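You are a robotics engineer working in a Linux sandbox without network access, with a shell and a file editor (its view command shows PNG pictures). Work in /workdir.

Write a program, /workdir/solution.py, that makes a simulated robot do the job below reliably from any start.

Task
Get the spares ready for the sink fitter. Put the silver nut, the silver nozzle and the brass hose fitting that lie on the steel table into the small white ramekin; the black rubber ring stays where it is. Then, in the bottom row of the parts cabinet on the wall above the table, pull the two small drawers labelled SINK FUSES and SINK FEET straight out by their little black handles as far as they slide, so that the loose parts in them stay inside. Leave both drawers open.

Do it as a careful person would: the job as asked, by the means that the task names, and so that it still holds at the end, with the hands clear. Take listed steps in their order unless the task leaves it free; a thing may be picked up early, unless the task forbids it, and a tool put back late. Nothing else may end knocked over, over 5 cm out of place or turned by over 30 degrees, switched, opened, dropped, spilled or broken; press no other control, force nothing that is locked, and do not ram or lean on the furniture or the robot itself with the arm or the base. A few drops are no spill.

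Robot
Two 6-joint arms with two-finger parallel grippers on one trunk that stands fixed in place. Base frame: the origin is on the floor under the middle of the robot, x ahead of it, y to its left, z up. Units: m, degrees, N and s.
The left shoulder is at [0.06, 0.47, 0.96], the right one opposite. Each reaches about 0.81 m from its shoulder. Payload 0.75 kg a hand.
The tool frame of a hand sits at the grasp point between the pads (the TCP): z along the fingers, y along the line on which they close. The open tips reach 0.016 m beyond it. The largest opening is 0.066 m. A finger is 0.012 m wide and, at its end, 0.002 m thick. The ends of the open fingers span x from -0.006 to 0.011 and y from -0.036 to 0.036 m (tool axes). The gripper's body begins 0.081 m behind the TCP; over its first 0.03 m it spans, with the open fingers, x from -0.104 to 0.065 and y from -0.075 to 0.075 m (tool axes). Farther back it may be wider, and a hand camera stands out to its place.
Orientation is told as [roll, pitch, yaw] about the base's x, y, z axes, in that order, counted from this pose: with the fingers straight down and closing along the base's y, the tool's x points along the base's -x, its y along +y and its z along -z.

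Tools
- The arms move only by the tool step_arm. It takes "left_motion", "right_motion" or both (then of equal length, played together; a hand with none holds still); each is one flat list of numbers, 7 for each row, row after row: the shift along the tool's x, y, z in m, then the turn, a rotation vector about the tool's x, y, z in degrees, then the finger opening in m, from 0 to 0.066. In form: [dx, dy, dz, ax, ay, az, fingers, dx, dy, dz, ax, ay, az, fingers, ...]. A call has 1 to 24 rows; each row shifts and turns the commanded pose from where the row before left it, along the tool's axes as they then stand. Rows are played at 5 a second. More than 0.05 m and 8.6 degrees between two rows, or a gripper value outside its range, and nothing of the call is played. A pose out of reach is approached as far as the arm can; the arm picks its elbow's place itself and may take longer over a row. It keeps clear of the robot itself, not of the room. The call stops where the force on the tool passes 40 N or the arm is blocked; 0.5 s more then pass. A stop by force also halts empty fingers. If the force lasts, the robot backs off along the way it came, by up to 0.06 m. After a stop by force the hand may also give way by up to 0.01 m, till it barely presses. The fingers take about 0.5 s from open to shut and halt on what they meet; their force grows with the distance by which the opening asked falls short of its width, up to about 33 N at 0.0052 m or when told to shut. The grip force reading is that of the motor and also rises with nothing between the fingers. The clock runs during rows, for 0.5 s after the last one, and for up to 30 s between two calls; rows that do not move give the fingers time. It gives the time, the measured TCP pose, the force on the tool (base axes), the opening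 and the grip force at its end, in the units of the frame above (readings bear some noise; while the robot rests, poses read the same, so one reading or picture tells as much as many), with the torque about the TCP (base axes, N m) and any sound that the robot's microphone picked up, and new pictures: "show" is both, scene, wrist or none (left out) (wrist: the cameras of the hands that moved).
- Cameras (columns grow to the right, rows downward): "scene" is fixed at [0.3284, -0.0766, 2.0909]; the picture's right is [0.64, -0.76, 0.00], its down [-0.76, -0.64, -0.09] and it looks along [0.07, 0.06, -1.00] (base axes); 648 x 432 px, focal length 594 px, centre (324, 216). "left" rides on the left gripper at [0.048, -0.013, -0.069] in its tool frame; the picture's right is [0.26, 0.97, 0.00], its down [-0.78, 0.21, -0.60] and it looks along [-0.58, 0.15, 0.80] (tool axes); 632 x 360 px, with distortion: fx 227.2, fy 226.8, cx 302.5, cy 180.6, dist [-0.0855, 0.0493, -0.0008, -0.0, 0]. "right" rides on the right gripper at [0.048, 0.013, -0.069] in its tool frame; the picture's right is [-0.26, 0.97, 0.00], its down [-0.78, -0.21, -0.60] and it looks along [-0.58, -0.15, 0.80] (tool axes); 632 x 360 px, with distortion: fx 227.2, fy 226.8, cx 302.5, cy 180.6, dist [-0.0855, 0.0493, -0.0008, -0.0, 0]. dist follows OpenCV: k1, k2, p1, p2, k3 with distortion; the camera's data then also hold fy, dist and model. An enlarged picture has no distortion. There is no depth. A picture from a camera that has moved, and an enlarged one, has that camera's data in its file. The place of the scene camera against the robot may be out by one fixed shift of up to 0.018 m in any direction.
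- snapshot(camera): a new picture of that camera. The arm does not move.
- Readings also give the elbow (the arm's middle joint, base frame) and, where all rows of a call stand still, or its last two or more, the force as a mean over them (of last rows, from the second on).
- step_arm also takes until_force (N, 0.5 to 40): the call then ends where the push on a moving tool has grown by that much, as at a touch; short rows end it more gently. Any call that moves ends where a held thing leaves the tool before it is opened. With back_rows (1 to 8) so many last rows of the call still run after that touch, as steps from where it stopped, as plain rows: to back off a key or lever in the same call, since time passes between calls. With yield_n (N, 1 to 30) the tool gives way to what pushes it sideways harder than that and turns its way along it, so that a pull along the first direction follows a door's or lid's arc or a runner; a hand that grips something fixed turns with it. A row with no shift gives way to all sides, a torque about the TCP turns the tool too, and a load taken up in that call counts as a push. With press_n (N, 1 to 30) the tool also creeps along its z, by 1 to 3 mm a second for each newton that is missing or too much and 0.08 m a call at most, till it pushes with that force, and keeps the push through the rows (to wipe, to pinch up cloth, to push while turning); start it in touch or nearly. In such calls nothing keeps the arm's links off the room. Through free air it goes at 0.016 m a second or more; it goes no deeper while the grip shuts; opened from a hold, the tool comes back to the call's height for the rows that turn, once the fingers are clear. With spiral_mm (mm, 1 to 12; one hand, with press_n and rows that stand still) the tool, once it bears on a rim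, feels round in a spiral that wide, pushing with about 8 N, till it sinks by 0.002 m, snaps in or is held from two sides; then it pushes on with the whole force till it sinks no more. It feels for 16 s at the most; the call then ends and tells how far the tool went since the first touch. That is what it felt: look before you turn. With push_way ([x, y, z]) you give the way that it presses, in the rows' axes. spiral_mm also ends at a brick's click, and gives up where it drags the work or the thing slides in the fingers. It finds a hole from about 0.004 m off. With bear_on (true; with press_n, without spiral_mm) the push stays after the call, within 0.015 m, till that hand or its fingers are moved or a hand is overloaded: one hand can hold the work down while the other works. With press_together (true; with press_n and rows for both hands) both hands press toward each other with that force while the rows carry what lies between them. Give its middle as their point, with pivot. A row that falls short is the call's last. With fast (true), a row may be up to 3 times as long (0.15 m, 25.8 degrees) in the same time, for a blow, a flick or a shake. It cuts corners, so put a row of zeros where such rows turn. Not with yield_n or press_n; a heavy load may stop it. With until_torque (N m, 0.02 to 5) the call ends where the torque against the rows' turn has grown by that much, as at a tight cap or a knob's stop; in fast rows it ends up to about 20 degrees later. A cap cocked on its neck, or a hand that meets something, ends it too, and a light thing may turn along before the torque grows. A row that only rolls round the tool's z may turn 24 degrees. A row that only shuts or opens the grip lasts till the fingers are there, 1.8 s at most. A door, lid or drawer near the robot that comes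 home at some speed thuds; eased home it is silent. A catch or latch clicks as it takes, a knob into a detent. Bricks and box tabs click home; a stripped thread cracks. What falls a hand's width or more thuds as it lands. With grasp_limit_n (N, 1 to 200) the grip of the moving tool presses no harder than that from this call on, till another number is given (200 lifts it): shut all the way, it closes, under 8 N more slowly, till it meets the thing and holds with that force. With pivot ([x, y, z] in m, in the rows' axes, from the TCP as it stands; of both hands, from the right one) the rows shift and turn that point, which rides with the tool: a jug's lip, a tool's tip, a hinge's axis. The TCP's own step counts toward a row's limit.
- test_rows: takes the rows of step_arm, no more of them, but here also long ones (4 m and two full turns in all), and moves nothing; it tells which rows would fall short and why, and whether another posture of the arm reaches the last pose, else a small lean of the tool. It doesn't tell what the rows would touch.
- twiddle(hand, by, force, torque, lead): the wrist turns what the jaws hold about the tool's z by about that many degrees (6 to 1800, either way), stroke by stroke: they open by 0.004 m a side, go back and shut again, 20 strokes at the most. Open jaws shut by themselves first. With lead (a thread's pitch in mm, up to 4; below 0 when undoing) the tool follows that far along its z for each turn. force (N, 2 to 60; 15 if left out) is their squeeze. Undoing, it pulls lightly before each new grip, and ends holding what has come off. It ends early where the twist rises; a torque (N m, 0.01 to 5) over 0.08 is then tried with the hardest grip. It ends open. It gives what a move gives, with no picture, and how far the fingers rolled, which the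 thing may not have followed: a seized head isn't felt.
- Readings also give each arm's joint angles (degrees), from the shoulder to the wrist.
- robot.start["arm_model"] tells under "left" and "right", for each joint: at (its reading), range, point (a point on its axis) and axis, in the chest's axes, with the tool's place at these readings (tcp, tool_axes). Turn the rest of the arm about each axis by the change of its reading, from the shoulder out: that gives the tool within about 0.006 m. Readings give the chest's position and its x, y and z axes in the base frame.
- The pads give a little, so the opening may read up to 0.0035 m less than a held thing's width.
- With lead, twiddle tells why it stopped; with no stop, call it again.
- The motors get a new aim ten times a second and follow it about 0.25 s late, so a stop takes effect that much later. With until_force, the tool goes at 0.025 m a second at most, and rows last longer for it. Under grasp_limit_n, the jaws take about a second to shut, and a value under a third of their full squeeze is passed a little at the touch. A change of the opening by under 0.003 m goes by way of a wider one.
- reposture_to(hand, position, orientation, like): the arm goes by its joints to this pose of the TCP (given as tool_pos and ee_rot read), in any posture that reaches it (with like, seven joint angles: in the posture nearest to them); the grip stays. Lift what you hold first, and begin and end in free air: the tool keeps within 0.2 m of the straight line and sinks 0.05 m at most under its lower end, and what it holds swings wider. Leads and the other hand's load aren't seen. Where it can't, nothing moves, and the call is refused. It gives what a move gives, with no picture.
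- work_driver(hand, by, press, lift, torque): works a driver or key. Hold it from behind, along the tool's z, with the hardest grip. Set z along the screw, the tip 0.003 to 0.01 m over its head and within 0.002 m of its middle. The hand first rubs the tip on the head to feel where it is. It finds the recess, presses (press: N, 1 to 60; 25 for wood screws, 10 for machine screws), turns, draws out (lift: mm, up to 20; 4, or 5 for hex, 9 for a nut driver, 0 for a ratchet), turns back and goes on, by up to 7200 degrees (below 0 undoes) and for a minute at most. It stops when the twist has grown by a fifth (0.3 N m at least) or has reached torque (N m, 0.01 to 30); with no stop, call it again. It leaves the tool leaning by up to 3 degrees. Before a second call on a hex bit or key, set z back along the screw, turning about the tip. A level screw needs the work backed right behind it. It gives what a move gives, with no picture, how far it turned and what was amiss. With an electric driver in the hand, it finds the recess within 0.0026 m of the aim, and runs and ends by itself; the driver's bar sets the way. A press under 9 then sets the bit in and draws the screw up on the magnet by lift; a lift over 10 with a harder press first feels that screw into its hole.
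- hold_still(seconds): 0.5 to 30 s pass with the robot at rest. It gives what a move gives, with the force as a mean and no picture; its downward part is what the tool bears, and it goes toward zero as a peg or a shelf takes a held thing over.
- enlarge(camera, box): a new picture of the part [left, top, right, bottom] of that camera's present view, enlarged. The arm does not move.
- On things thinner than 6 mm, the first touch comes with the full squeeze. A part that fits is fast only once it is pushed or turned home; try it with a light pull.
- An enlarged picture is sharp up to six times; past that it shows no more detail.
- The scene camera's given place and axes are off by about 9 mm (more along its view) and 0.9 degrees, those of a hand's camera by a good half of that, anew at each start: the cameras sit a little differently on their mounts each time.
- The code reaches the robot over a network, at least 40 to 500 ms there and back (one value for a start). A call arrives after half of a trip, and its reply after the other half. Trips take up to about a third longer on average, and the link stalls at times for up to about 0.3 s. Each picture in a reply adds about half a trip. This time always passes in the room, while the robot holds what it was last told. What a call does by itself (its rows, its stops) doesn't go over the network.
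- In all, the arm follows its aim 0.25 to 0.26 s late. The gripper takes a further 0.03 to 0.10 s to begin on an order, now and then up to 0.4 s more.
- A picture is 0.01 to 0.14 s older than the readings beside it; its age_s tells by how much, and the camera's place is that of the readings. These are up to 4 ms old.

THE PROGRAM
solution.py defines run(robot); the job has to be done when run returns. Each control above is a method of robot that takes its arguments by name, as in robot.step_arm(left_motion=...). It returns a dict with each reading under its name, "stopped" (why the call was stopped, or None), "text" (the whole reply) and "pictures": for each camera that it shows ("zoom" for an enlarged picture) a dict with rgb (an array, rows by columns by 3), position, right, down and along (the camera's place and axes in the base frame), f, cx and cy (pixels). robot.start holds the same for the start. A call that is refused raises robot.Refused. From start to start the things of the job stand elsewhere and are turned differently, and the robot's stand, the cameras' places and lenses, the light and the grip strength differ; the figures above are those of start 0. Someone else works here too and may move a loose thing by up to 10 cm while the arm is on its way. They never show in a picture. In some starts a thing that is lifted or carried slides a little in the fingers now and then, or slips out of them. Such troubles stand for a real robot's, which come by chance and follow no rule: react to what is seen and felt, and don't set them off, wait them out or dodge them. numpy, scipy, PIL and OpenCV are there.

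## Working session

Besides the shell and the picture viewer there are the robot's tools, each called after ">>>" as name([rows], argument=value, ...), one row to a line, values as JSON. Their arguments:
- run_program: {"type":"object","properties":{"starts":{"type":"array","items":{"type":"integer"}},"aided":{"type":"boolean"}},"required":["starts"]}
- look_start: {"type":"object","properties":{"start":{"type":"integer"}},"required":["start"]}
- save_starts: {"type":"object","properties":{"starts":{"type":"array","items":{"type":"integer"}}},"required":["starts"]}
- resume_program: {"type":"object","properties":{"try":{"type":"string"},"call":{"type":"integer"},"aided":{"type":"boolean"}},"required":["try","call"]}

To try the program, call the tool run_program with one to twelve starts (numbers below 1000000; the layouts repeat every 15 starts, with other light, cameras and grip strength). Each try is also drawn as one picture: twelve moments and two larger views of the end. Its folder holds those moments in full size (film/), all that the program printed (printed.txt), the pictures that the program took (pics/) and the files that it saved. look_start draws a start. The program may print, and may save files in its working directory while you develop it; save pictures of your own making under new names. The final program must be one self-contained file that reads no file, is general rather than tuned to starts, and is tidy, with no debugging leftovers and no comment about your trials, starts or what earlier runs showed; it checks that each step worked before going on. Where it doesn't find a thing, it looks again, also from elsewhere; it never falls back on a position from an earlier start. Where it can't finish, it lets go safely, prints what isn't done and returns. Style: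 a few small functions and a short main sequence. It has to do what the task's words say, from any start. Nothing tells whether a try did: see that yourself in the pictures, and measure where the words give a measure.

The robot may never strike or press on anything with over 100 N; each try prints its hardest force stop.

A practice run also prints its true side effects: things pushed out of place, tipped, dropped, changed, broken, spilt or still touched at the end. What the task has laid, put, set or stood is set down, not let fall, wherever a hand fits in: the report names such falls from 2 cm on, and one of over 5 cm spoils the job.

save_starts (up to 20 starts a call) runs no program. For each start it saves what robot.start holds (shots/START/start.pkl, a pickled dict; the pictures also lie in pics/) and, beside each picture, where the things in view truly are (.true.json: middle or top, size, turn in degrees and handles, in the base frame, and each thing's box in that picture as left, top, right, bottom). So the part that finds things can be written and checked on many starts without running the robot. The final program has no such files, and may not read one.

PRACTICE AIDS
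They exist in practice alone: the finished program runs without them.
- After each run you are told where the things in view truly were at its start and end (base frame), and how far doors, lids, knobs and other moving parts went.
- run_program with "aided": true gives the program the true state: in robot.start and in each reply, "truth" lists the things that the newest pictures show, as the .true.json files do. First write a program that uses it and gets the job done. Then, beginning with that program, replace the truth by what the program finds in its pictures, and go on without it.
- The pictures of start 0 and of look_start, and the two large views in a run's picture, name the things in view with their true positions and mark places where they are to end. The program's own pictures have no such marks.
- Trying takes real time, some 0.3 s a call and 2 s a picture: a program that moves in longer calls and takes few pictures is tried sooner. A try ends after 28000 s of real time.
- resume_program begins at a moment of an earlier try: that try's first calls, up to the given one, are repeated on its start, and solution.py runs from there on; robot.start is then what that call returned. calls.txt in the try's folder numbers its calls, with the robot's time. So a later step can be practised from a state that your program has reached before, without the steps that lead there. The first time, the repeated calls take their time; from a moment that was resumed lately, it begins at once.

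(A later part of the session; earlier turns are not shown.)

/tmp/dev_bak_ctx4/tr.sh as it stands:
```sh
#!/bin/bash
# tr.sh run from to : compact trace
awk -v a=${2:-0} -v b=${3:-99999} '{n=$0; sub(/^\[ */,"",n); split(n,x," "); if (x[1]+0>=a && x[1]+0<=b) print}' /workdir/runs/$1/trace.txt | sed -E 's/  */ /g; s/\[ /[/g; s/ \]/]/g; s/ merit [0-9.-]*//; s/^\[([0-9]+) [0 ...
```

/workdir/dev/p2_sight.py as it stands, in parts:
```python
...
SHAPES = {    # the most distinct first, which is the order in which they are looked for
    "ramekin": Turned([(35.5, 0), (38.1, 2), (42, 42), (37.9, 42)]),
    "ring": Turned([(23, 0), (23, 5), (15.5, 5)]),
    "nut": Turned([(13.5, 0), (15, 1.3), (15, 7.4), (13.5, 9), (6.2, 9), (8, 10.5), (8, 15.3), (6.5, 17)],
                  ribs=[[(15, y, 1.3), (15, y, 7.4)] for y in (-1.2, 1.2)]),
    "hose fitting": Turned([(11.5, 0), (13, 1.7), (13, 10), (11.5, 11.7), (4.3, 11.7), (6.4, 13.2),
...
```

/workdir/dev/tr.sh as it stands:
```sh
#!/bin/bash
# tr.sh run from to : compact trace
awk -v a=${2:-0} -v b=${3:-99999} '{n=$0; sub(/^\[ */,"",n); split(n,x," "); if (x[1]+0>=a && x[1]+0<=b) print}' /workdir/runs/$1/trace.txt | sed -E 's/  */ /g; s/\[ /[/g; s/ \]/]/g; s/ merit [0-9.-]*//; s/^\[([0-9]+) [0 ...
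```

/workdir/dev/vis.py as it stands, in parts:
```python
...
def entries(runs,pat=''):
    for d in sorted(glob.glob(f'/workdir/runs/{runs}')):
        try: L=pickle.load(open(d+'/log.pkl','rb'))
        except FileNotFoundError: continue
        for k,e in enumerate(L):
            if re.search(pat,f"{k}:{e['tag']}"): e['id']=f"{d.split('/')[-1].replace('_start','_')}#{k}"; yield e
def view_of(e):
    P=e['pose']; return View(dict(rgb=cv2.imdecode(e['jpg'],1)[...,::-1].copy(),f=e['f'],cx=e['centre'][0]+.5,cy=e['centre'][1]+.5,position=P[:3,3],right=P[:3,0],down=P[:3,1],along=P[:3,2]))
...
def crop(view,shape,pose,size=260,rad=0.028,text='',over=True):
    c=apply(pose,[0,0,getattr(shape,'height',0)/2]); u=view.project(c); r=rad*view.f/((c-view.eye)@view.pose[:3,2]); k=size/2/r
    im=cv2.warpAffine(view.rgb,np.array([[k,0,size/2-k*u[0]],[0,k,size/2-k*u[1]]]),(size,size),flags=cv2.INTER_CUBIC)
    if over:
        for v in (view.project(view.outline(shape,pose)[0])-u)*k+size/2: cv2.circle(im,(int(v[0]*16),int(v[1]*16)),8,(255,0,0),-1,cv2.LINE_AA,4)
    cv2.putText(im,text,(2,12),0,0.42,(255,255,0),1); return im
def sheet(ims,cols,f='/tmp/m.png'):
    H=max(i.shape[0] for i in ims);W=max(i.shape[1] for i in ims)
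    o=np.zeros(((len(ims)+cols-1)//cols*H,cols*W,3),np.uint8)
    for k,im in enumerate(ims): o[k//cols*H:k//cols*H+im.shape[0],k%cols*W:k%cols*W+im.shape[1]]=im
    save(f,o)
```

>>> run_program(starts=[309,501,377,280,300,305,307,311])

```text
start 309: the program ran to its end; ended at 454 s after 244 calls; force stops 0; side effects: none; picture: runs/027_start309/film.png
truly, at the start (base frame, m): wash arm nut middle [0.508, -0.057, 0.888], turned 20.0 degrees; ramekin middle [0.643, 0.072, 0.901], turned -101.0 degrees; rinse nozzle middle [0.579, -0.039, 0.892], turned -123.0 degrees; hose tail middle [0.615, -0.088, 0.899], turned 115.0 degrees; sink fuses drawer middle [0.689, -0.219, 1.223], slid to -0.0 (shut 0.0, open 0.13); sink feet drawer middle [0.615, -0.293, 1.223], slid to -0.0 (shut 0.0, open 0.13); can crusher ram middle [0.419, -0.518, 1.201], slid to 0.0 (shut 0.0, open 0.112); measuring jug middle [0.479, 0.62, 0.945], turned 45.0 degrees; glass feet drawer middle [0.615, -0.293, 1.308], slid to 0.0 (shut 0.0, open 0.13); sponge middle [0.601, 0.559, 0.896]; pot feet drawer middle [0.615, -0.293, 1.393], slid to -0.0 (shut 0.0, open 0.13)
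truly, at the end (base frame, m): wash arm nut middle [0.653, 0.074, 0.894], turned 33.0 degrees; ramekin middle [0.641, 0.076, 0.901], turned -105.0 degrees; rinse nozzle middle [0.624, 0.087, 0.898], turned -112.0 degrees; hose tail middle [0.626, 0.058, 0.909], turned 113.0 degrees; sink fuses drawer middle [0.597, -0.127, 1.223], slid to 0.13 (shut 0.0, open 0.13); sink feet drawer middle [0.523, -0.201, 1.223], slid to 0.13 (shut 0.0, open 0.13); levelling foot middle [0.508, -0.172, 1.23], turned 59.0 degrees
truly, parts that move: sink fuses drawer slides from 0 (shut) to 130 (open) mm: -0 at the start, -0 to 130 on the way, 130 at the end; sink feet drawer slides from 0 (shut) to 130 (open) mm: -0 at the start, -0 to 130 on the way, 130 at the end; can crusher ram slides from 0 (shut) to 112 (open) mm: 0 at the start, 0 to 0 on the way, 0 at the end; glass feet drawer slides from 0 (shut) to 130 (open) mm: 0 at the start, 0 to 0 on the way, 0 at the end; pot feet drawer slides from 0 (shut) to 130 (open) mm: -0 at the start, -0 to -0 on the way, -0 at the end; sink tails drawer slides from 0 (shut) to 130 (open) mm: 0 at the start, 0 to 0 on the way, 0 at the end; sink seals drawer slides from 0 (shut) to 130 (open) mm: 0 at the start, 0 to 0 on the way, 0 at the end; glass fuses drawer slides from 0 (shut) to 130 (open) mm: -0 at the start, -0 to -0 on the way, -0 at the end
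All done.

start 501: the program ran to its end; ended at 367 s after 202 calls; force stops 0; side effects: none; picture: runs/027_start501/film.png
truly, at the start (base frame, m): wash arm nut middle [0.426, -0.12, 0.888], turned -110.0 degrees; ramekin middle [0.636, 0.015, 0.901], turned -51.0 degrees; rinse nozzle middle [0.519, 0.001, 0.892], turned -94.0 degrees; hose tail middle [0.495, -0.048, 0.899], turned 81.0 degrees; sink fuses drawer middle [0.689, -0.219, 1.223], slid to -0.0 (shut 0.0, open 0.13); sink feet drawer middle [0.615, -0.293, 1.223], slid to -0.0 (shut 0.0, open 0.13); can crusher ram middle [0.419, -0.518, 1.201], slid to 0.0 (shut 0.0, open 0.112); measuring jug middle [0.479, 0.62, 0.945], turned 45.0 degrees; can crusher lever middle [0.412, -0.511, 1.469], turned to 0.0 degrees (shut 0.0, open 100.0); glass feet drawer middle [0.615, -0.293, 1.308], slid to 0.0 (shut 0.0, open 0.13); sponge middle [0.601, 0.559, 0.896]; pot feet drawer middle [0.615, -0.293, 1.393], slid to -0.0 (shut 0.0, open 0.13)
truly, at the end (base frame, m): wash arm nut middle [0.649, 0.012, 0.894], turned -88.0 degrees; ramekin middle [0.638, 0.014, 0.901], turned -50.0 degrees; rinse nozzle middle [0.623, 0.0, 0.898], turned -114.0 degrees; hose tail middle [0.625, 0.025, 0.905], turned 106.0 degrees; sink fuses drawer middle [0.597, -0.127, 1.223], slid to 0.13 (shut 0.0, open 0.13); sink feet drawer middle [0.523, -0.201, 1.223], slid to 0.13 (shut 0.0, open 0.13); levelling foot middle [0.508, -0.172, 1.23], turned 59.0 degrees; can crusher ram middle [0.419, -0.518, 1.201], slid to 0.0 (shut 0.0, open 0.112)
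truly, parts that move: sink fuses drawer slides from 0 (shut) to 130 (open) mm: -0 at the start, -0 to 130 on the way, 130 at the end; sink feet drawer slides from 0 (shut) to 130 (open) mm: -0 at the start, -0 to 130 on the way, 130 at the end; can crusher ram slides from 0 (shut) to 112 (open) mm: 0 at the start, 0 to 0 on the way, 0 at the end; can crusher lever turns from 0 (shut) to 100 (open) degrees: 0 at the start, 0 to 0 on the way, 0 at the end; glass feet drawer slides from 0 (shut) to 130 (open) mm: 0 at the start, 0 to 0 on the way, 0 at the end; pot feet drawer slides from 0 (shut) to 130 (open) mm: -0 at the start, -0 to -0 on the way, -0 at the end; sink tails drawer slides from 0 (shut) to 130 (open) mm: 0 at the start, 0 to 0 on the way, 0 at the end; glass tails drawer slides from 0 (shut) to 130 (open) mm: 0 at the start, 0 to 0 on the way, 0 at the end
All done.

start 377: the program ran to its end; ended at 487 s after 191 calls; force stops 0; side effects: none; picture: runs/027_start377/film.png
truly, at the start (base frame, m): wash arm nut middle [0.373, -0.091, 0.888], turned 32.0 degrees; ramekin middle [0.664, -0.107, 0.901], turned 38.0 degrees; rinse nozzle middle [0.421, -0.001, 0.892], turned 86.0 degrees; hose tail middle [0.501, -0.164, 0.899], turned 147.0 degrees; sink fuses drawer middle [0.618, -0.148, 1.223], slid to -0.0 (shut 0.0, open 0.13); sink feet drawer middle [0.544, -0.222, 1.223], slid to -0.0 (shut 0.0, open 0.13); measuring jug middle [0.408, 0.691, 0.945], turned 45.0 degrees; sponge middle [0.53, 0.629, 0.896]; can crusher ram middle [0.349, -0.448, 1.201], slid to 0.0 (shut 0.0, open 0.112)
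truly, at the end (base frame, m): wash arm nut middle [0.676, -0.095, 0.894], turned 10.0 degrees; ramekin middle [0.664, -0.107, 0.901], turned 38.0 degrees; rinse nozzle middle [0.66, -0.118, 0.898], turned 60.0 degrees; hose tail middle [0.646, -0.091, 0.909], turned 138.0 degrees; sink fuses drawer middle [0.526, -0.056, 1.223], slid to 0.13 (shut 0.0, open 0.13); sink feet drawer middle [0.452, -0.13, 1.223], slid to 0.13 (shut 0.0, open 0.13); can crusher ram middle [0.349, -0.448, 1.201], slid to 0.0 (shut 0.0, open 0.112); levelling foot middle [0.437, -0.102, 1.23], turned 59.0 degrees; cartridge fuse middle [0.511, -0.028, 1.227], turned -170.0 degrees
truly, parts that move: sink fuses drawer slides from 0 (shut) to 130 (open) mm: -0 at the start, -0 to 130 on the way, 130 at the end; sink feet drawer slides from 0 (shut) to 130 (open) mm: -0 at the start, -0 to 130 on the way, 130 at the end; can crusher ram slides from 0 (shut) to 112 (open) mm: 0 at the start, 0 to 0 on the way, 0 at the end; glass feet drawer slides from 0 (shut) to 130 (open) mm: 0 at the start, 0 to 0 on the way, 0 at the end; sink tails drawer slides from 0 (shut) to 130 (open) mm: 0 at the start, 0 to 0 on the way, 0 at the end; glass fuses drawer slides from 0 (shut) to 130 (open) mm: -0 at the start, -0 to -0 on the way, -0 at the end; sink seals drawer slides from 0 (shut) to 130 (open) mm: 0 at the start, 0 to 0 on the way, 0 at the end; glass tails drawer slides from 0 (shut) to 130 (open) mm: 0 at the start, 0 to 0 on the way, 0 at the end
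All done.

start 280: the program ran to its end; ended at 369 s after 212 calls; force stops 0; side effects: none; picture: runs/027_start280/film.png
truly, at the start (base frame, m): wash arm nut middle [0.437, 0.016, 0.888], turned 58.0 degrees; ramekin middle [0.554, 0.112, 0.901], turned -137.0 degrees; rinse nozzle middle [0.54, -0.003, 0.892], turned -13.0 degrees; hose tail middle [0.472, -0.059, 0.899], turned -166.0 degrees; sink fuses drawer middle [0.618, -0.148, 1.223], slid to -0.0 (shut 0.0, open 0.13); sink feet drawer middle [0.544, -0.222, 1.223], slid to -0.0 (shut 0.0, open 0.13); measuring jug middle [0.408, 0.691, 0.945], turned 45.0 degrees; sponge middle [0.53, 0.629, 0.896]
truly, at the end (base frame, m): wash arm nut middle [0.566, 0.102, 0.894], turned 72.0 degrees; ramekin middle [0.552, 0.111, 0.901], turned -138.0 degrees; rinse nozzle middle [0.542, 0.123, 0.898], turned -16.0 degrees; hose tail middle [0.536, 0.1, 0.905], turned -128.0 degrees; sink fuses drawer middle [0.526, -0.056, 1.223], slid to 0.13 (shut 0.0, open 0.13); sink feet drawer middle [0.452, -0.13, 1.223], slid to 0.13 (shut 0.0, open 0.13); levelling foot middle [0.437, -0.102, 1.23], turned 59.0 degrees; cartridge fuse middle [0.511, -0.028, 1.227], turned -170.0 degrees
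truly, parts that move: sink fuses drawer slides from 0 (shut) to 130 (open) mm: -0 at the start, -0 to 130 on the way, 130 at the end; sink feet drawer slides from 0 (shut) to 130 (open) mm: -0 at the start, -0 to 130 on the way, 130 at the end; sink tails drawer slides from 0 (shut) to 130 (open) mm: 0 at the start, 0 to 0 on the way, 0 at the end; glass feet drawer slides from 0 (shut) to 130 (open) mm: 0 at the start, 0 to 0 on the way, 0 at the end; glass fuses drawer slides from 0 (shut) to 130 (open) mm: -0 at the start, -0 to -0 on the way, -0 at the end; sink seals drawer slides from 0 (shut) to 130 (open) mm: 0 at the start, 0 to 0 on the way, 0 at the end; glass tails drawer slides from 0 (shut) to 130 (open) mm: 0 at the start, 0 to 0 on the way, 0 at the end; sink nuts drawer slides from 0 (shut) to 130 (open) mm: -0 at the start, -0 to -0 on the way, -0 at the end
All done.

start 300: the program ran to its end; ended at 354 s after 200 calls; force stops 0; side effects: none; picture: runs/027_start300/film.png
truly, at the start (base frame, m): wash arm nut middle [0.391, -0.103, 0.888], turned 12.0 degrees; ramekin middle [0.607, 0.069, 0.901], turned 56.0 degrees; rinse nozzle middle [0.543, 0.163, 0.892], turned 50.0 degrees; hose tail middle [0.52, -0.115, 0.899], turned 121.0 degrees; sink fuses drawer middle [0.618, -0.148, 1.223], slid to -0.0 (shut 0.0, open 0.13); sink feet drawer middle [0.544, -0.222, 1.223], slid to -0.0 (shut 0.0, open 0.13); measuring jug middle [0.408, 0.691, 0.945], turned 45.0 degrees; sponge middle [0.53, 0.629, 0.896]; can crusher ram middle [0.349, -0.448, 1.201], slid to 0.0 (shut 0.0, open 0.112)
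truly, at the end (base frame, m): wash arm nut middle [0.617, 0.063, 0.894], turned 41.0 degrees; ramekin middle [0.603, 0.071, 0.901], turned 60.0 degrees; rinse nozzle middle [0.588, 0.064, 0.898], turned 58.0 degrees; hose tail middle [0.599, 0.089, 0.905], turned 136.0 degrees; sink fuses drawer middle [0.526, -0.056, 1.223], slid to 0.13 (shut 0.0, open 0.13); sink feet drawer middle [0.452, -0.13, 1.223], slid to 0.13 (shut 0.0, open 0.13); can crusher ram middle [0.349, -0.448, 1.201], slid to 0.0 (shut 0.0, open 0.112); levelling foot middle [0.437, -0.101, 1.23], turned 59.0 degrees; cartridge fuse middle [0.511, -0.028, 1.227], turned -170.0 degrees
truly, parts that move: sink fuses drawer slides from 0 (shut) to 130 (open) mm: -0 at the start, -0 to 130 on the way, 130 at the end; sink feet drawer slides from 0 (shut) to 130 (open) mm: -0 at the start, -0 to 130 on the way, 130 at the end; can crusher ram slides from 0 (shut) to 112 (open) mm: 0 at the start, 0 to 0 on the way, 0 at the end; sink tails drawer slides from 0 (shut) to 130 (open) mm: 0 at the start, 0 to 0 on the way, 0 at the end; glass feet drawer slides from 0 (shut) to 130 (open) mm: 0 at the start, 0 to 0 on the way, 0 at the end; glass fuses drawer slides from 0 (shut) to 130 (open) mm: -0 at the start, -0 to -0 on the way, -0 at the end; sink seals drawer slides from 0 (shut) to 130 (open) mm: 0 at the start, 0 to 0 on the way, 0 at the end; glass tails drawer slides from 0 (shut) to 130 (open) mm: 0 at the start, 0 to 0 on the way, 0 at the end
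All done.

start 305: the program ran to its end; ended at 433 s after 195 calls; force stops 0; side effects: none; picture: runs/027_start305/film.png
truly, at the start (base frame, m): wash arm nut middle [0.344, -0.102, 0.888], turned 46.0 degrees; ramekin middle [0.635, 0.023, 0.901], turned 132.0 degrees; rinse nozzle middle [0.556, -0.059, 0.892], turned 87.0 degrees; hose tail middle [0.443, -0.073, 0.899], turned 161.0 degrees; sink fuses drawer middle [0.618, -0.148, 1.223], slid to -0.0 (shut 0.0, open 0.13); sink feet drawer middle [0.544, -0.222, 1.223], slid to -0.0 (shut 0.0, open 0.13); can crusher ram middle [0.349, -0.448, 1.201], slid to 0.0 (shut 0.0, open 0.112); measuring jug middle [0.408, 0.691, 0.945], turned 45.0 degrees; sponge middle [0.53, 0.629, 0.896]; glass feet drawer middle [0.544, -0.222, 1.308], slid to 0.0 (shut 0.0, open 0.13)
truly, at the end (base frame, m): wash arm nut middle [0.65, 0.016, 0.894], turned 78.0 degrees; ramekin middle [0.635, 0.022, 0.901], turned 132.0 degrees; hose tail middle [0.619, 0.006, 0.908], turned 177.0 degrees; sink fuses drawer middle [0.526, -0.056, 1.223], slid to 0.13 (shut 0.0, open 0.13); sink feet drawer middle [0.452, -0.13, 1.223], slid to 0.13 (shut 0.0, open 0.13); can crusher ram middle [0.349, -0.448, 1.201], slid to 0.0 (shut 0.0, open 0.112); levelling foot middle [0.437, -0.102, 1.23], turned 59.0 degrees
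truly, parts that move: sink fuses drawer slides from 0 (shut) to 130 (open) mm: -0 at the start, -0 to 130 on the way, 130 at the end; sink feet drawer slides from 0 (shut) to 130 (open) mm: -0 at the start, -0 to 130 on the way, 130 at the end; can crusher ram slides from 0 (shut) to 112 (open) mm: 0 at the start, 0 to 0 on the way, 0 at the end; glass feet drawer slides from 0 (shut) to 130 (open) mm: 0 at the start, 0 to 0 on the way, 0 at the end; sink tails drawer slides from 0 (shut) to 130 (open) mm: 0 at the start, 0 to 0 on the way, 0 at the end; glass fuses drawer slides from 0 (shut) to 130 (open) mm: -0 at the start, -0 to -0 on the way, -0 at the end; sink seals drawer slides from 0 (shut) to 130 (open) mm: 0 at the start, 0 to 0 on the way, 0 at the end; glass tails drawer slides from 0 (shut) to 130 (open) mm: 0 at the start, 0 to 0 on the way, 0 at the end
All done.

start 307: the program ran to its end; ended at 419 s after 235 calls; force stops 0; side effects: none; picture: runs/027_start307/film.png
truly, at the start (base frame, m): wash arm nut middle [0.532, 0.076, 0.888], turned 160.0 degrees; ramekin middle [0.669, 0.139, 0.901], turned -44.0 degrees; rinse nozzle middle [0.465, -0.03, 0.892], turned -114.0 degrees; hose tail middle [0.646, -0.046, 0.899], turned 56.0 degrees; sink fuses drawer middle [0.618, -0.148, 1.223], slid to -0.0 (shut 0.0, open 0.13); sink feet drawer middle [0.544, -0.222, 1.223], slid to -0.0 (shut 0.0, open 0.13); measuring jug middle [0.408, 0.691, 0.945], turned 45.0 degrees; sponge middle [0.53, 0.629, 0.896]; can crusher ram middle [0.349, -0.448, 1.201], slid to 0.0 (shut 0.0, open 0.112)
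truly, at the end (base frame, m): wash arm nut middle [0.68, 0.14, 0.897], turned 122.0 degrees; ramekin middle [0.668, 0.139, 0.901], turned -44.0 degrees; rinse nozzle middle [0.653, 0.154, 0.898], turned -109.0 degrees; hose tail middle [0.654, 0.127, 0.905], turned 71.0 degrees; sink fuses drawer middle [0.526, -0.056, 1.223], slid to 0.13 (shut 0.0, open 0.13); sink feet drawer middle [0.452, -0.13, 1.223], slid to 0.13 (shut 0.0, open 0.13); can crusher ram middle [0.349, -0.448, 1.201], slid to 0.0 (shut 0.0, open 0.112); levelling foot middle [0.437, -0.102, 1.23], turned 59.0 degrees; cartridge fuse middle [0.511, -0.028, 1.227], turned -170.0 degrees
truly, parts that move: sink fuses drawer slides from 0 (shut) to 130 (open) mm: -0 at the start, -0 to 130 on the way, 130 at the end; sink feet drawer slides from 0 (shut) to 130 (open) mm: -0 at the start, -0 to 130 on the way, 130 at the end; can crusher ram slides from 0 (shut) to 112 (open) mm: 0 at the start, 0 to 0 on the way, 0 at the end; sink tails drawer slides from 0 (shut) to 130 (open) mm: 0 at the start, 0 to 0 on the way, 0 at the end; sink seals drawer slides from 0 (shut) to 130 (open) mm: 0 at the start, 0 to 0 on the way, 0 at the end; glass fuses drawer slides from 0 (shut) to 130 (open) mm: -0 at the start, -0 to -0 on the way, -0 at the end; glass tails drawer slides from 0 (shut) to 130 (open) mm: 0 at the start, 0 to 0 on the way, 0 at the end; glass feet drawer slides from 0 (shut) to 130 (open) mm: 0 at the start, 0 to 0 on the way, 0 at the end
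the nut slipped out of the fingers
All done.

start 311: the program ran to its end; ended at 487 s after 210 calls; force stops 0; side effects: none; picture: runs/027_start311/film.png
truly, at the start (base frame, m): wash arm nut middle [0.445, -0.163, 0.888], turned 114.0 degrees; ramekin middle [0.66, -0.045, 0.901], turned -179.0 degrees; rinse nozzle middle [0.54, -0.021, 0.892], turned -13.0 degrees; hose tail middle [0.503, 0.038, 0.899], turned -9.0 degrees; sink fuses drawer middle [0.653, -0.183, 1.223], slid to -0.0 (shut 0.0, open 0.13); sink feet drawer middle [0.579, -0.257, 1.223], slid to -0.0 (shut 0.0, open 0.13); glass feet drawer middle [0.579, -0.257, 1.308], slid to 0.0 (shut 0.0, open 0.13); measuring jug middle [0.443, 0.655, 0.945], turned 45.0 degrees; glass fuses drawer middle [0.653, -0.183, 1.308], slid to -0.0 (shut 0.0, open 0.13); pot feet drawer middle [0.579, -0.257, 1.393], slid to -0.0 (shut 0.0, open 0.13); sponge middle [0.566, 0.594, 0.896]; sink tails drawer middle [0.728, -0.109, 1.223], slid to 0.0 (shut 0.0, open 0.13); pot fuses drawer middle [0.653, -0.183, 1.393], slid to -0.0 (shut 0.0, open 0.13); glass tails drawer middle [0.728, -0.109, 1.308], slid to 0.0 (shut 0.0, open 0.13)
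truly, at the end (base frame, m): wash arm nut middle [0.668, -0.04, 0.894], turned 104.0 degrees; ramekin middle [0.66, -0.045, 0.901], turned -179.0 degrees; rinse nozzle middle [0.644, -0.03, 0.898], turned -21.0 degrees; hose tail middle [0.646, -0.059, 0.905], turned -12.0 degrees; sink fuses drawer middle [0.562, -0.091, 1.223], slid to 0.13 (shut 0.0, open 0.13); sink feet drawer middle [0.487, -0.166, 1.223], slid to 0.13 (shut 0.0, open 0.13); levelling foot middle [0.473, -0.137, 1.23], turned 59.0 degrees
truly, parts that move: sink fuses drawer slides from 0 (shut) to 130 (open) mm: -0 at the start, -0 to 130 on the way, 130 at the end; sink feet drawer slides from 0 (shut) to 130 (open) mm: -0 at the start, -0 to 130 on the way, 130 at the end; glass feet drawer slides from 0 (shut) to 130 (open) mm: 0 at the start, 0 to 0 on the way, 0 at the end; glass fuses drawer slides from 0 (shut) to 130 (open) mm: -0 at the start, -0 to -0 on the way, -0 at the end; pot feet drawer slides from 0 (shut) to 130 (open) mm: -0 at the start, -0 to -0 on the way, -0 at the end; sink tails drawer slides from 0 (shut) to 130 (open) mm: 0 at the start, 0 to 0 on the way, 0 at the end; pot fuses drawer slides from 0 (shut) to 130 (open) mm: -0 at the start, -0 to -0 on the way, -0 at the end; glass tails drawer slides from 0 (shut) to 130 (open) mm: 0 at the start, 0 to 0 on the way, 0 at the end
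All done.
```

```bash
cd /workdir/dev; export OMP_NUM_THREADS=1 OPENBLAS_NUM_THREADS=1; for s in 305 307 377 311; do echo == $s; ./tr.sh 027_start$s | grep -E 'SOUND|STOP|PRINT|survey|spot False|==|load#|release plan|lower' | cut -c1-150; done; python3 - <<'E'
import sys; sys.path.insert(0,'/workdir/dev')
from vis import *
ims=[]
for d in sorted(glob.glob('/workdir/runs/027*')):
    e=list(entries(d.split('/')[-1],'survey'))[-1]; ims.append(crop(view_of(e),SHAPES['ramekin'],e['things']['ramekin'],300,0.06,e['id'],False))
sheet(ims,4)
E
```

```text
== 305
11 survey#0 cpu 7s rame 0.70; ring 0.46; nut 0.67; hose 0.47; nozz 0.58
11 == pick_up left ['nut']
26 == put_in_ramekin left []
26 release plan fall 15 slot [17.8 -9.3] held [17.1 -0 21.3] at [655.1 23.9 928.6] pitch 30 q [-38 65 37 2 18 -3]
29 spot False offsets [1.1 -0.1 -0 -0.9 0.4 1.7] shift [3.5 5.3 -0.9]
32 load#9 nut r10 score 0.47 shift [-1.1 1.5 0.7] tilt 5.4
32 release plan fall 14 slot [17.7 -9.4] held [18.5 0.2 19.9] at [656.3 22.7 928.6] pitch 30 q [-38 64 38 4 17 -6]
38 lower miss [-0 0.7 -1.1] lead [0.5 -1.8 20.2] F [-6.6, 6.1, -2.7] w 0.014 bend 38
49 survey#11 cpu 9s rame 0.71; ring 0.46; nut 0.53 IN t18; hose 0.47; nozz 0.58
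49 == pick_up left ['nozzle']
69 == put_in_ramekin left []
69 release plan fall 14 slot [-4.6 16.5] held [22.6 -0 25.2] at [636.2 46.6 933.6] pitch 40 q [-38 59 42 2 29 -4]
72 spot False offsets [0.1 0 -0.2 -1.2 0.2 2.4] shift [15.1 10.6 -1.1]
75 load#20 nozzle r10 score 0.59 shift [-0.6 0.7 -2.1] tilt 19.7
75 release plan fall 11 slot [-4.8 16.5] held [25.1 0.2 26.7] at [636.3 46.2 933.6] pitch 40 q [-38 59 41 2 30 -4]
81 lower miss [-0.3 1.2 -1.5] lead [1.3 -1.8 18.6] F [-7.1, 4.6, -3.0] w 0.0126 bend 41
92 survey#22 cpu 11s rame 0.71; ring 0.46; nut 0.52 IN t18; hose 0.47; nozz 0.60 IN
92 == pick_up left ['hose fitting']
106 == put_in_ramekin left []
106 release plan fall 8 slot [-10.5 -17.1] held [28.3 0 31.4] at [627.2 16 935.6] pitch 35 q [-41 61 41 9 24 -11]
109 spot False offsets [0.2 -0.1 0.2 -1.3 0.1 2.7] shift [11.7 9.7 0.1]
112 load#30 hose fitting r10 score 0.63 shift [-0.6 0.9 0.2] tilt 15.6
112 release plan fall 8 slot [-10.9 -16.9] held [29.3 0.4 30.3] at [627.7 15 935.6] pitch 35 q [-41 61 41 9 24 -12]
118 lower miss [-0.5 0.7 0.3] lead [-1.1 -1.9 19.1] F [1.3, -1.9, 0.2] w 0.0118 bend 41
129 survey#32 cpu 15s rame 0.71; ring 0.47; nut 0.54 IN; hose 0.49 IN t19; nozz 0.59 IN
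129 == find_drawers right []
143 == pull_drawer right [1]
152 STOP stopped in row 1 (right hand): the arm was blocked (hand on something outside); the commanded pose is now the measured one | 
166 == pull_drawer right [0]
195 PRINT All done.
== 307
12 survey#0 cpu 6s rame 0.69; ring 0.75; nut 0.67; hose 0.61; nozz 0.63
12 == pick_up left ['nut']
28 == put_in_ramekin left []
28 release plan fall 10 slot [16.6 -8.5] held [14.8 -0.1 22] at [668.6 122.5 922.6] pitch 45 q [-29 61 39 1 36 0]
31 spot False offsets [-0.7 -0.2 -0 -1.8 0 0.7] shift [-4.3 -2 0.2]
32 STOP stopped in row 6 (left hand): the held thing left the tool; the commanded pose is now the measured one | 
32 PRINT the nut slipped out of the fingers
42 survey#8 cpu 9s rame 0.69; ring 0.75; nut 0.45 IN t177; hose 0.61; nozz 0.63
42 == pick_up left ['nozzle']
59 == put_in_ramekin left []
59 release plan fall 15 slot [-15.9 11.9] held [18 -0 27] at [636.5 142.4 932] pitch 50 q [-28 53 48 -1 39 3]
62 spot False offsets [0.6 -0.2 0.4 -1.5 -0.3 0.6] shift [-11.9 -14.8 1.6]
65 load#16 nozzle r10 score 0.62 shift [-1 0.6 0.1] tilt 9.5
65 release plan fall 14 slot [-16.3 15.6] held [19 -0.8 26.4] at [638.2 146.7 932] pitch 50 q [-23 57 42 -22 48 38]
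72 lower miss [0.1 0.2 0.4] lead [-1 -1.2 17.7] F [-10.6, 3.5, -5.8] w 0.0125 bend 42
84 survey#18 cpu 10s rame 0.69; ring 0.75; nut 0.50 IN t177; hose 0.61; nozz 0.56 IN
84 == pick_up right ['hose fitting']
102 == put_on_table right []
104 load#24 hose fitting r10 score 0.64 shift [-1 -0.5 1.8] tilt 2.1
105 == set_down right []
109 lower miss [1.7 -0.3 3.1] lead [2.2 1.5 19.3] F [1.4, 2.8, -0.1] w 0.0114 bend 46
121 survey#25 cpu 11s rame 0.69; ring 0.74; nut 0.50 IN t176; hose 0.48; nozz 0.55 IN
121 == pick_up left ['hose fitting']
142 == put_in_ramekin left []
142 release plan fall 7 slot [-14.4 -13.1] held [24.3 -0.1 35.1] at [634.2 119.5 934.9] pitch 45 q [-30 53 50 1 32 0]
145 spot False offsets [0.9 0 0 -1.4 -0.4 0.4] shift [-16.5 -15.5 2]
148 load#34 hose fitting r10 score 0.64 shift [-0.1 0.1 -0.2] tilt 9.6
148 release plan fall 6 slot [-14.7 -13.2] held [24.8 -0.3 35.2] at [634.3 119.4 934.9] pitch 45 q [-30 53 50 1 32 0]
154 lower miss [-0.6 -1 0.9] lead [-1.6 -1 12.7] F [2.8, -3.0, -1.0] w 0.0112 bend 49
166 survey#36 cpu 14s rame 0.68; ring 0.75; nut 0.47 IN t133; hose 0.55 IN; nozz 0.54 IN
166 == find_drawers right []
179 == pull_drawer right [1]
205 == pull_drawer right [0]
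235 PRINT All done.
== 377
11 survey#0 cpu 7s rame 0.52; ring 0.45; nut 0.65; hose 0.55; nozz 0.62
11 == pick_up right ['nut']
27 == put_in_ramekin right []
27 release plan fall 12 slot [18.1 8.7] held [15.6 0 22.5] at [699.2 -122.6 926] pitch 35 q [36 63 38 -27 28 32]
30 spot False offsets [-3.2 -0.1 -0.2 0.9 -0.4 -0.2] shift [7.8 -11.1 -2.1]
33 load#9 nut r10 score 0.51 shift [-1.6 0.6 1.4] tilt 3.0
33 release plan fall 10 slot [12.9 12.9] held [16.3 1.2 21] at [698.7 -119 923.3] pitch 40 q [33 62 38 -8 31 9]
39 lower miss [1.1 -0.3 -1.1] lead [1.2 3.1 18] F [9.0, 5.3, 0.4] w 0.0144 bend 38
50 survey#11 cpu 37s rame 0.53; ring 0.44; nut 0.35 IN t132; hose 0.55; nozz 0.62
50 == pick_up right ['nozzle']
65 == put_in_ramekin right []
65 release plan fall 13 slot [-3.9 -11.9] held [19.3 0.1 26.7] at [682.1 -141.9 930.8] pitch 45 q [34 58 42 -20 39 27]
68 spot False offsets [0.2 -0.1 -0 1.3 -0.7 -0.4] shift [30.7 -31.4 -0.4]
71 load#20 nozzle r10 score 0.61 shift [-0.1 -0.2 -0.3] tilt 6.5
71 release plan fall 13 slot [-4.1 -12] held [19.8 -0 26.8] at [682.1 -141.8 930.8] pitch 45 q [34 58 42 -20 39 27]
77 lower miss [0.6 0.4 1.9] lead [1.1 0.6 14.4] F [-18.6, -13.0, -4.8] w 0.0127 bend 41
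88 survey#22 cpu 75s rame 0.53; ring 0.45; nut 0.35 IN t132; hose 0.55 | MISSING ['nozzle']
88 == pick_up right ['hose fitting']
102 == put_in_ramekin right []
102 release plan fall 7 slot [-10.5 16.8] held [27.8 0 32.6] at [673.6 -114.7 935.3] pitch 40 q [35 56 46 -11 28 13]
105 spot False offsets [0.1 -0.2 0.4 1.3 -0.8 -0.5] shift [29.4 -27.8 0.3]
108 load#30 hose fitting r10 score 0.62 shift [-0 0 -0] tilt 4.8
108 release plan fall 7 slot [-10.6 17] held [28.1 0.2 32.7] at [673.7 -114.6 935.3] pitch 40 q [35 57 46 -11 29 13]
115 lower miss [0.4 0.5 2.2] lead [0.7 0.3 15] F [-10.6, -8.4, -2.1] w 0.0117 bend 46
126 survey#32 cpu 85s rame 0.53; ring 0.44; hose 0.46 IN t26 | MISSING ['nut', 'nozzle']
126 == find_drawers right []
139 == pull_drawer right [1]
162 == pull_drawer right [0]
191 PRINT All done.
== 311
12 survey#0 cpu 6s rame 0.61; ring 0.55; nut 0.62; hose 0.49; nozz 0.61
12 == pick_up right ['nut']
28 == put_in_ramekin right []
28 release plan fall 12 slot [18.9 10.1] held [16.8 0.1 23.4] at [653.5 -58.1 928.6] pitch 30 q [36 64 39 -3 16 0]
31 spot False offsets [-0.4 -0.4 0.2 1.8 1.3 1.2] shift [-9.5 -14.9 -1]
34 load#9 nut r10 score 0.53 shift [-0.2 -0.1 0.4] tilt 1.1
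34 release plan fall 12 slot [18.8 10.1] held [17.1 0.1 23.2] at [653.7 -58 928.6] pitch 30 q [36 64 38 -2 17 -1]
40 lower miss [-0.3 -0.5 -1.5] lead [0 -0 10.8] F [1.0, 3.2, -2.3] w 0.0145 bend 38
52 survey#11 cpu 8s rame 0.60; ring 0.55; nut 0.50 IN; hose 0.49; nozz 0.61
52 == pick_up right ['nozzle']
68 == put_in_ramekin right []
68 release plan fall 16 slot [-8 -19.8] held [22.4 0.2 26.5] at [632.1 -84.7 935.3] pitch 40 q [35 58 42 0 28 -3]
71 spot False offsets [-1.1 -0 -0.1 1.6 1.2 1.1] shift [-15 -10.9 0.4]
74 load#19 nozzle r10 score 0.56 shift [-0.8 -0.3 -0.3] tilt 10.4
74 release plan fall 17 slot [-15.4 16.6] held [23.6 0.4 26.2] at [623.2 -49.5 937] pitch 35 q [38 60 42 -6 22 5]
81 lower miss [-1 -0.3 -1.6] lead [-1.8 1.3 10.9] F [10.7, 8.6, -1.0] w 0.0126 bend 42
93 survey#21 cpu 45s rame 0.61; ring 0.55; nut 0.49 IN; hose 0.50 | MISSING ['nozzle']
93 == pick_up right ['hose fitting']
113 == put_in_ramekin right []
113 release plan fall 6 slot [-11.9 -15.9] held [28.1 -0 32.3] at [627.9 -81.5 933.6] pitch 40 q [33 59 42 19 30 -28]
116 spot False offsets [-1.4 -0 0.1 1.6 1.1 1.3] shift [-15.3 -9.2 1.6]
119 load#30 hose fitting r10 score 0.61 shift [-0.4 -0.1 0.2] tilt 15.8
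119 release plan fall 6 slot [-12.3 -15.9] held [28.7 0.4 31.7] at [628.3 -81.1 933.6] pitch 40 q [33 60 41 18 31 -27]
125 lower miss [0 0.9 0.4] lead [-0.5 0.7 11.5] F [0.2, 1.2, -2.9] w 0.0113 bend 41
137 survey#32 cpu 95s rame 0.62; ring 0.55; nut 0.47 IN; hose 0.36 IN | MISSING ['nozzle']
137 == find_drawers right []
150 == pull_drawer right [1]
178 == pull_drawer right [0]
210 PRINT All done.
```

View /tmp/m.png

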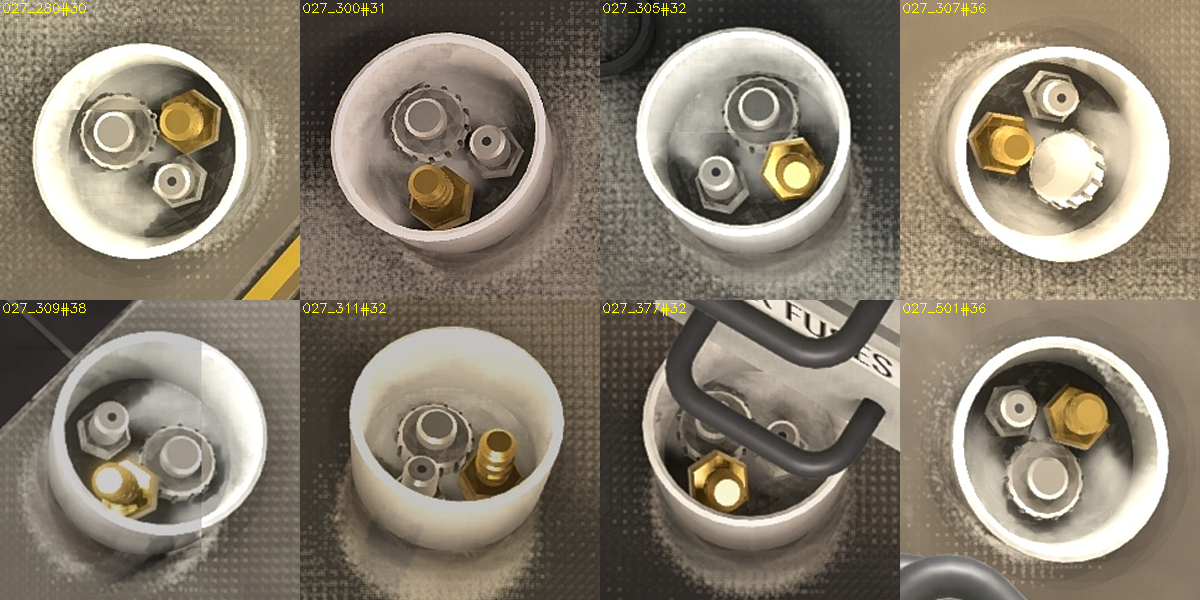

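```bash
cd /workdir/dev; ls; cat build.sh; wc -l p*.py; ls /workdir /workdir/runs 2>/dev/null | head -60
```

```text
build.sh
common.py
ed.py
faults.json
lib0.py
mont.py
old
ov.py
p1_model.py
p2_sight.py
p3_arm.py
p4_job.py
ramekins.json
show.py
showlog.py
t_bias.py
t_bias2.py
t_bias3.py
t_cab.py
t_cab2.py
t_dims.py
t_dims2.py
t_edge.py
t_find.py
t_fing.py
t_flow.py
t_label.py
t_plan.py
t_plate.py
t_ram.py
t_reach.py
t_room.py
t_room2.py
t_room3.py
t_room4.py
t_room5.py
t_room6.py
t_slide.py
t_surv.py
t_surv2.py
t_surv3.py
t_sysid.py
t_tab.py
t_track.py
t_ways.py
tr.sh
vis.py
x_base.py
x_data.py
x_fault.py
x_flip.py
x_fric.py
x_job.py
x_log.py
x_peek.py
x_sysid.py
x_truth.py
#!/bin/bash
cd /workdir/dev; cat p1_model.py p2_sight.py p3_arm.py p4_job.py "$@" > ../solution.py; python3 -m py_compile ../solution.py && rm -rf ../__pycache__; wc ../solution.py
  163 p1_model.py
  393 p2_sight.py
  253 p3_arm.py
  508 p4_job.py
 1317 total
/workdir:
dev
pics
runs
shots
solution.py
start0

/workdir/runs:
002_start2
003_start8
004_start8
005_start4
005_start9
006_start20
007_start21
007_start30
007_start34
008_start30
009_start101
009_start106
009_start113
010_start101
010_start106
010_start113
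011_start0
011_start11
011_start6
012_start106
013_start210
013_start211
013_start212
013_start213
013_start214
013_start215
014_start216
014_start217
014_start218
014_start219
014_start220
014_start221
014_start222
014_start223
014_start224
014_start225
014_start230
015_start221
016_start218
016_start219
016_start220
016_start221
016_start222
016_start223
016_start225
016_start230
017_start241
017_start242
017_start243
017_start244
```

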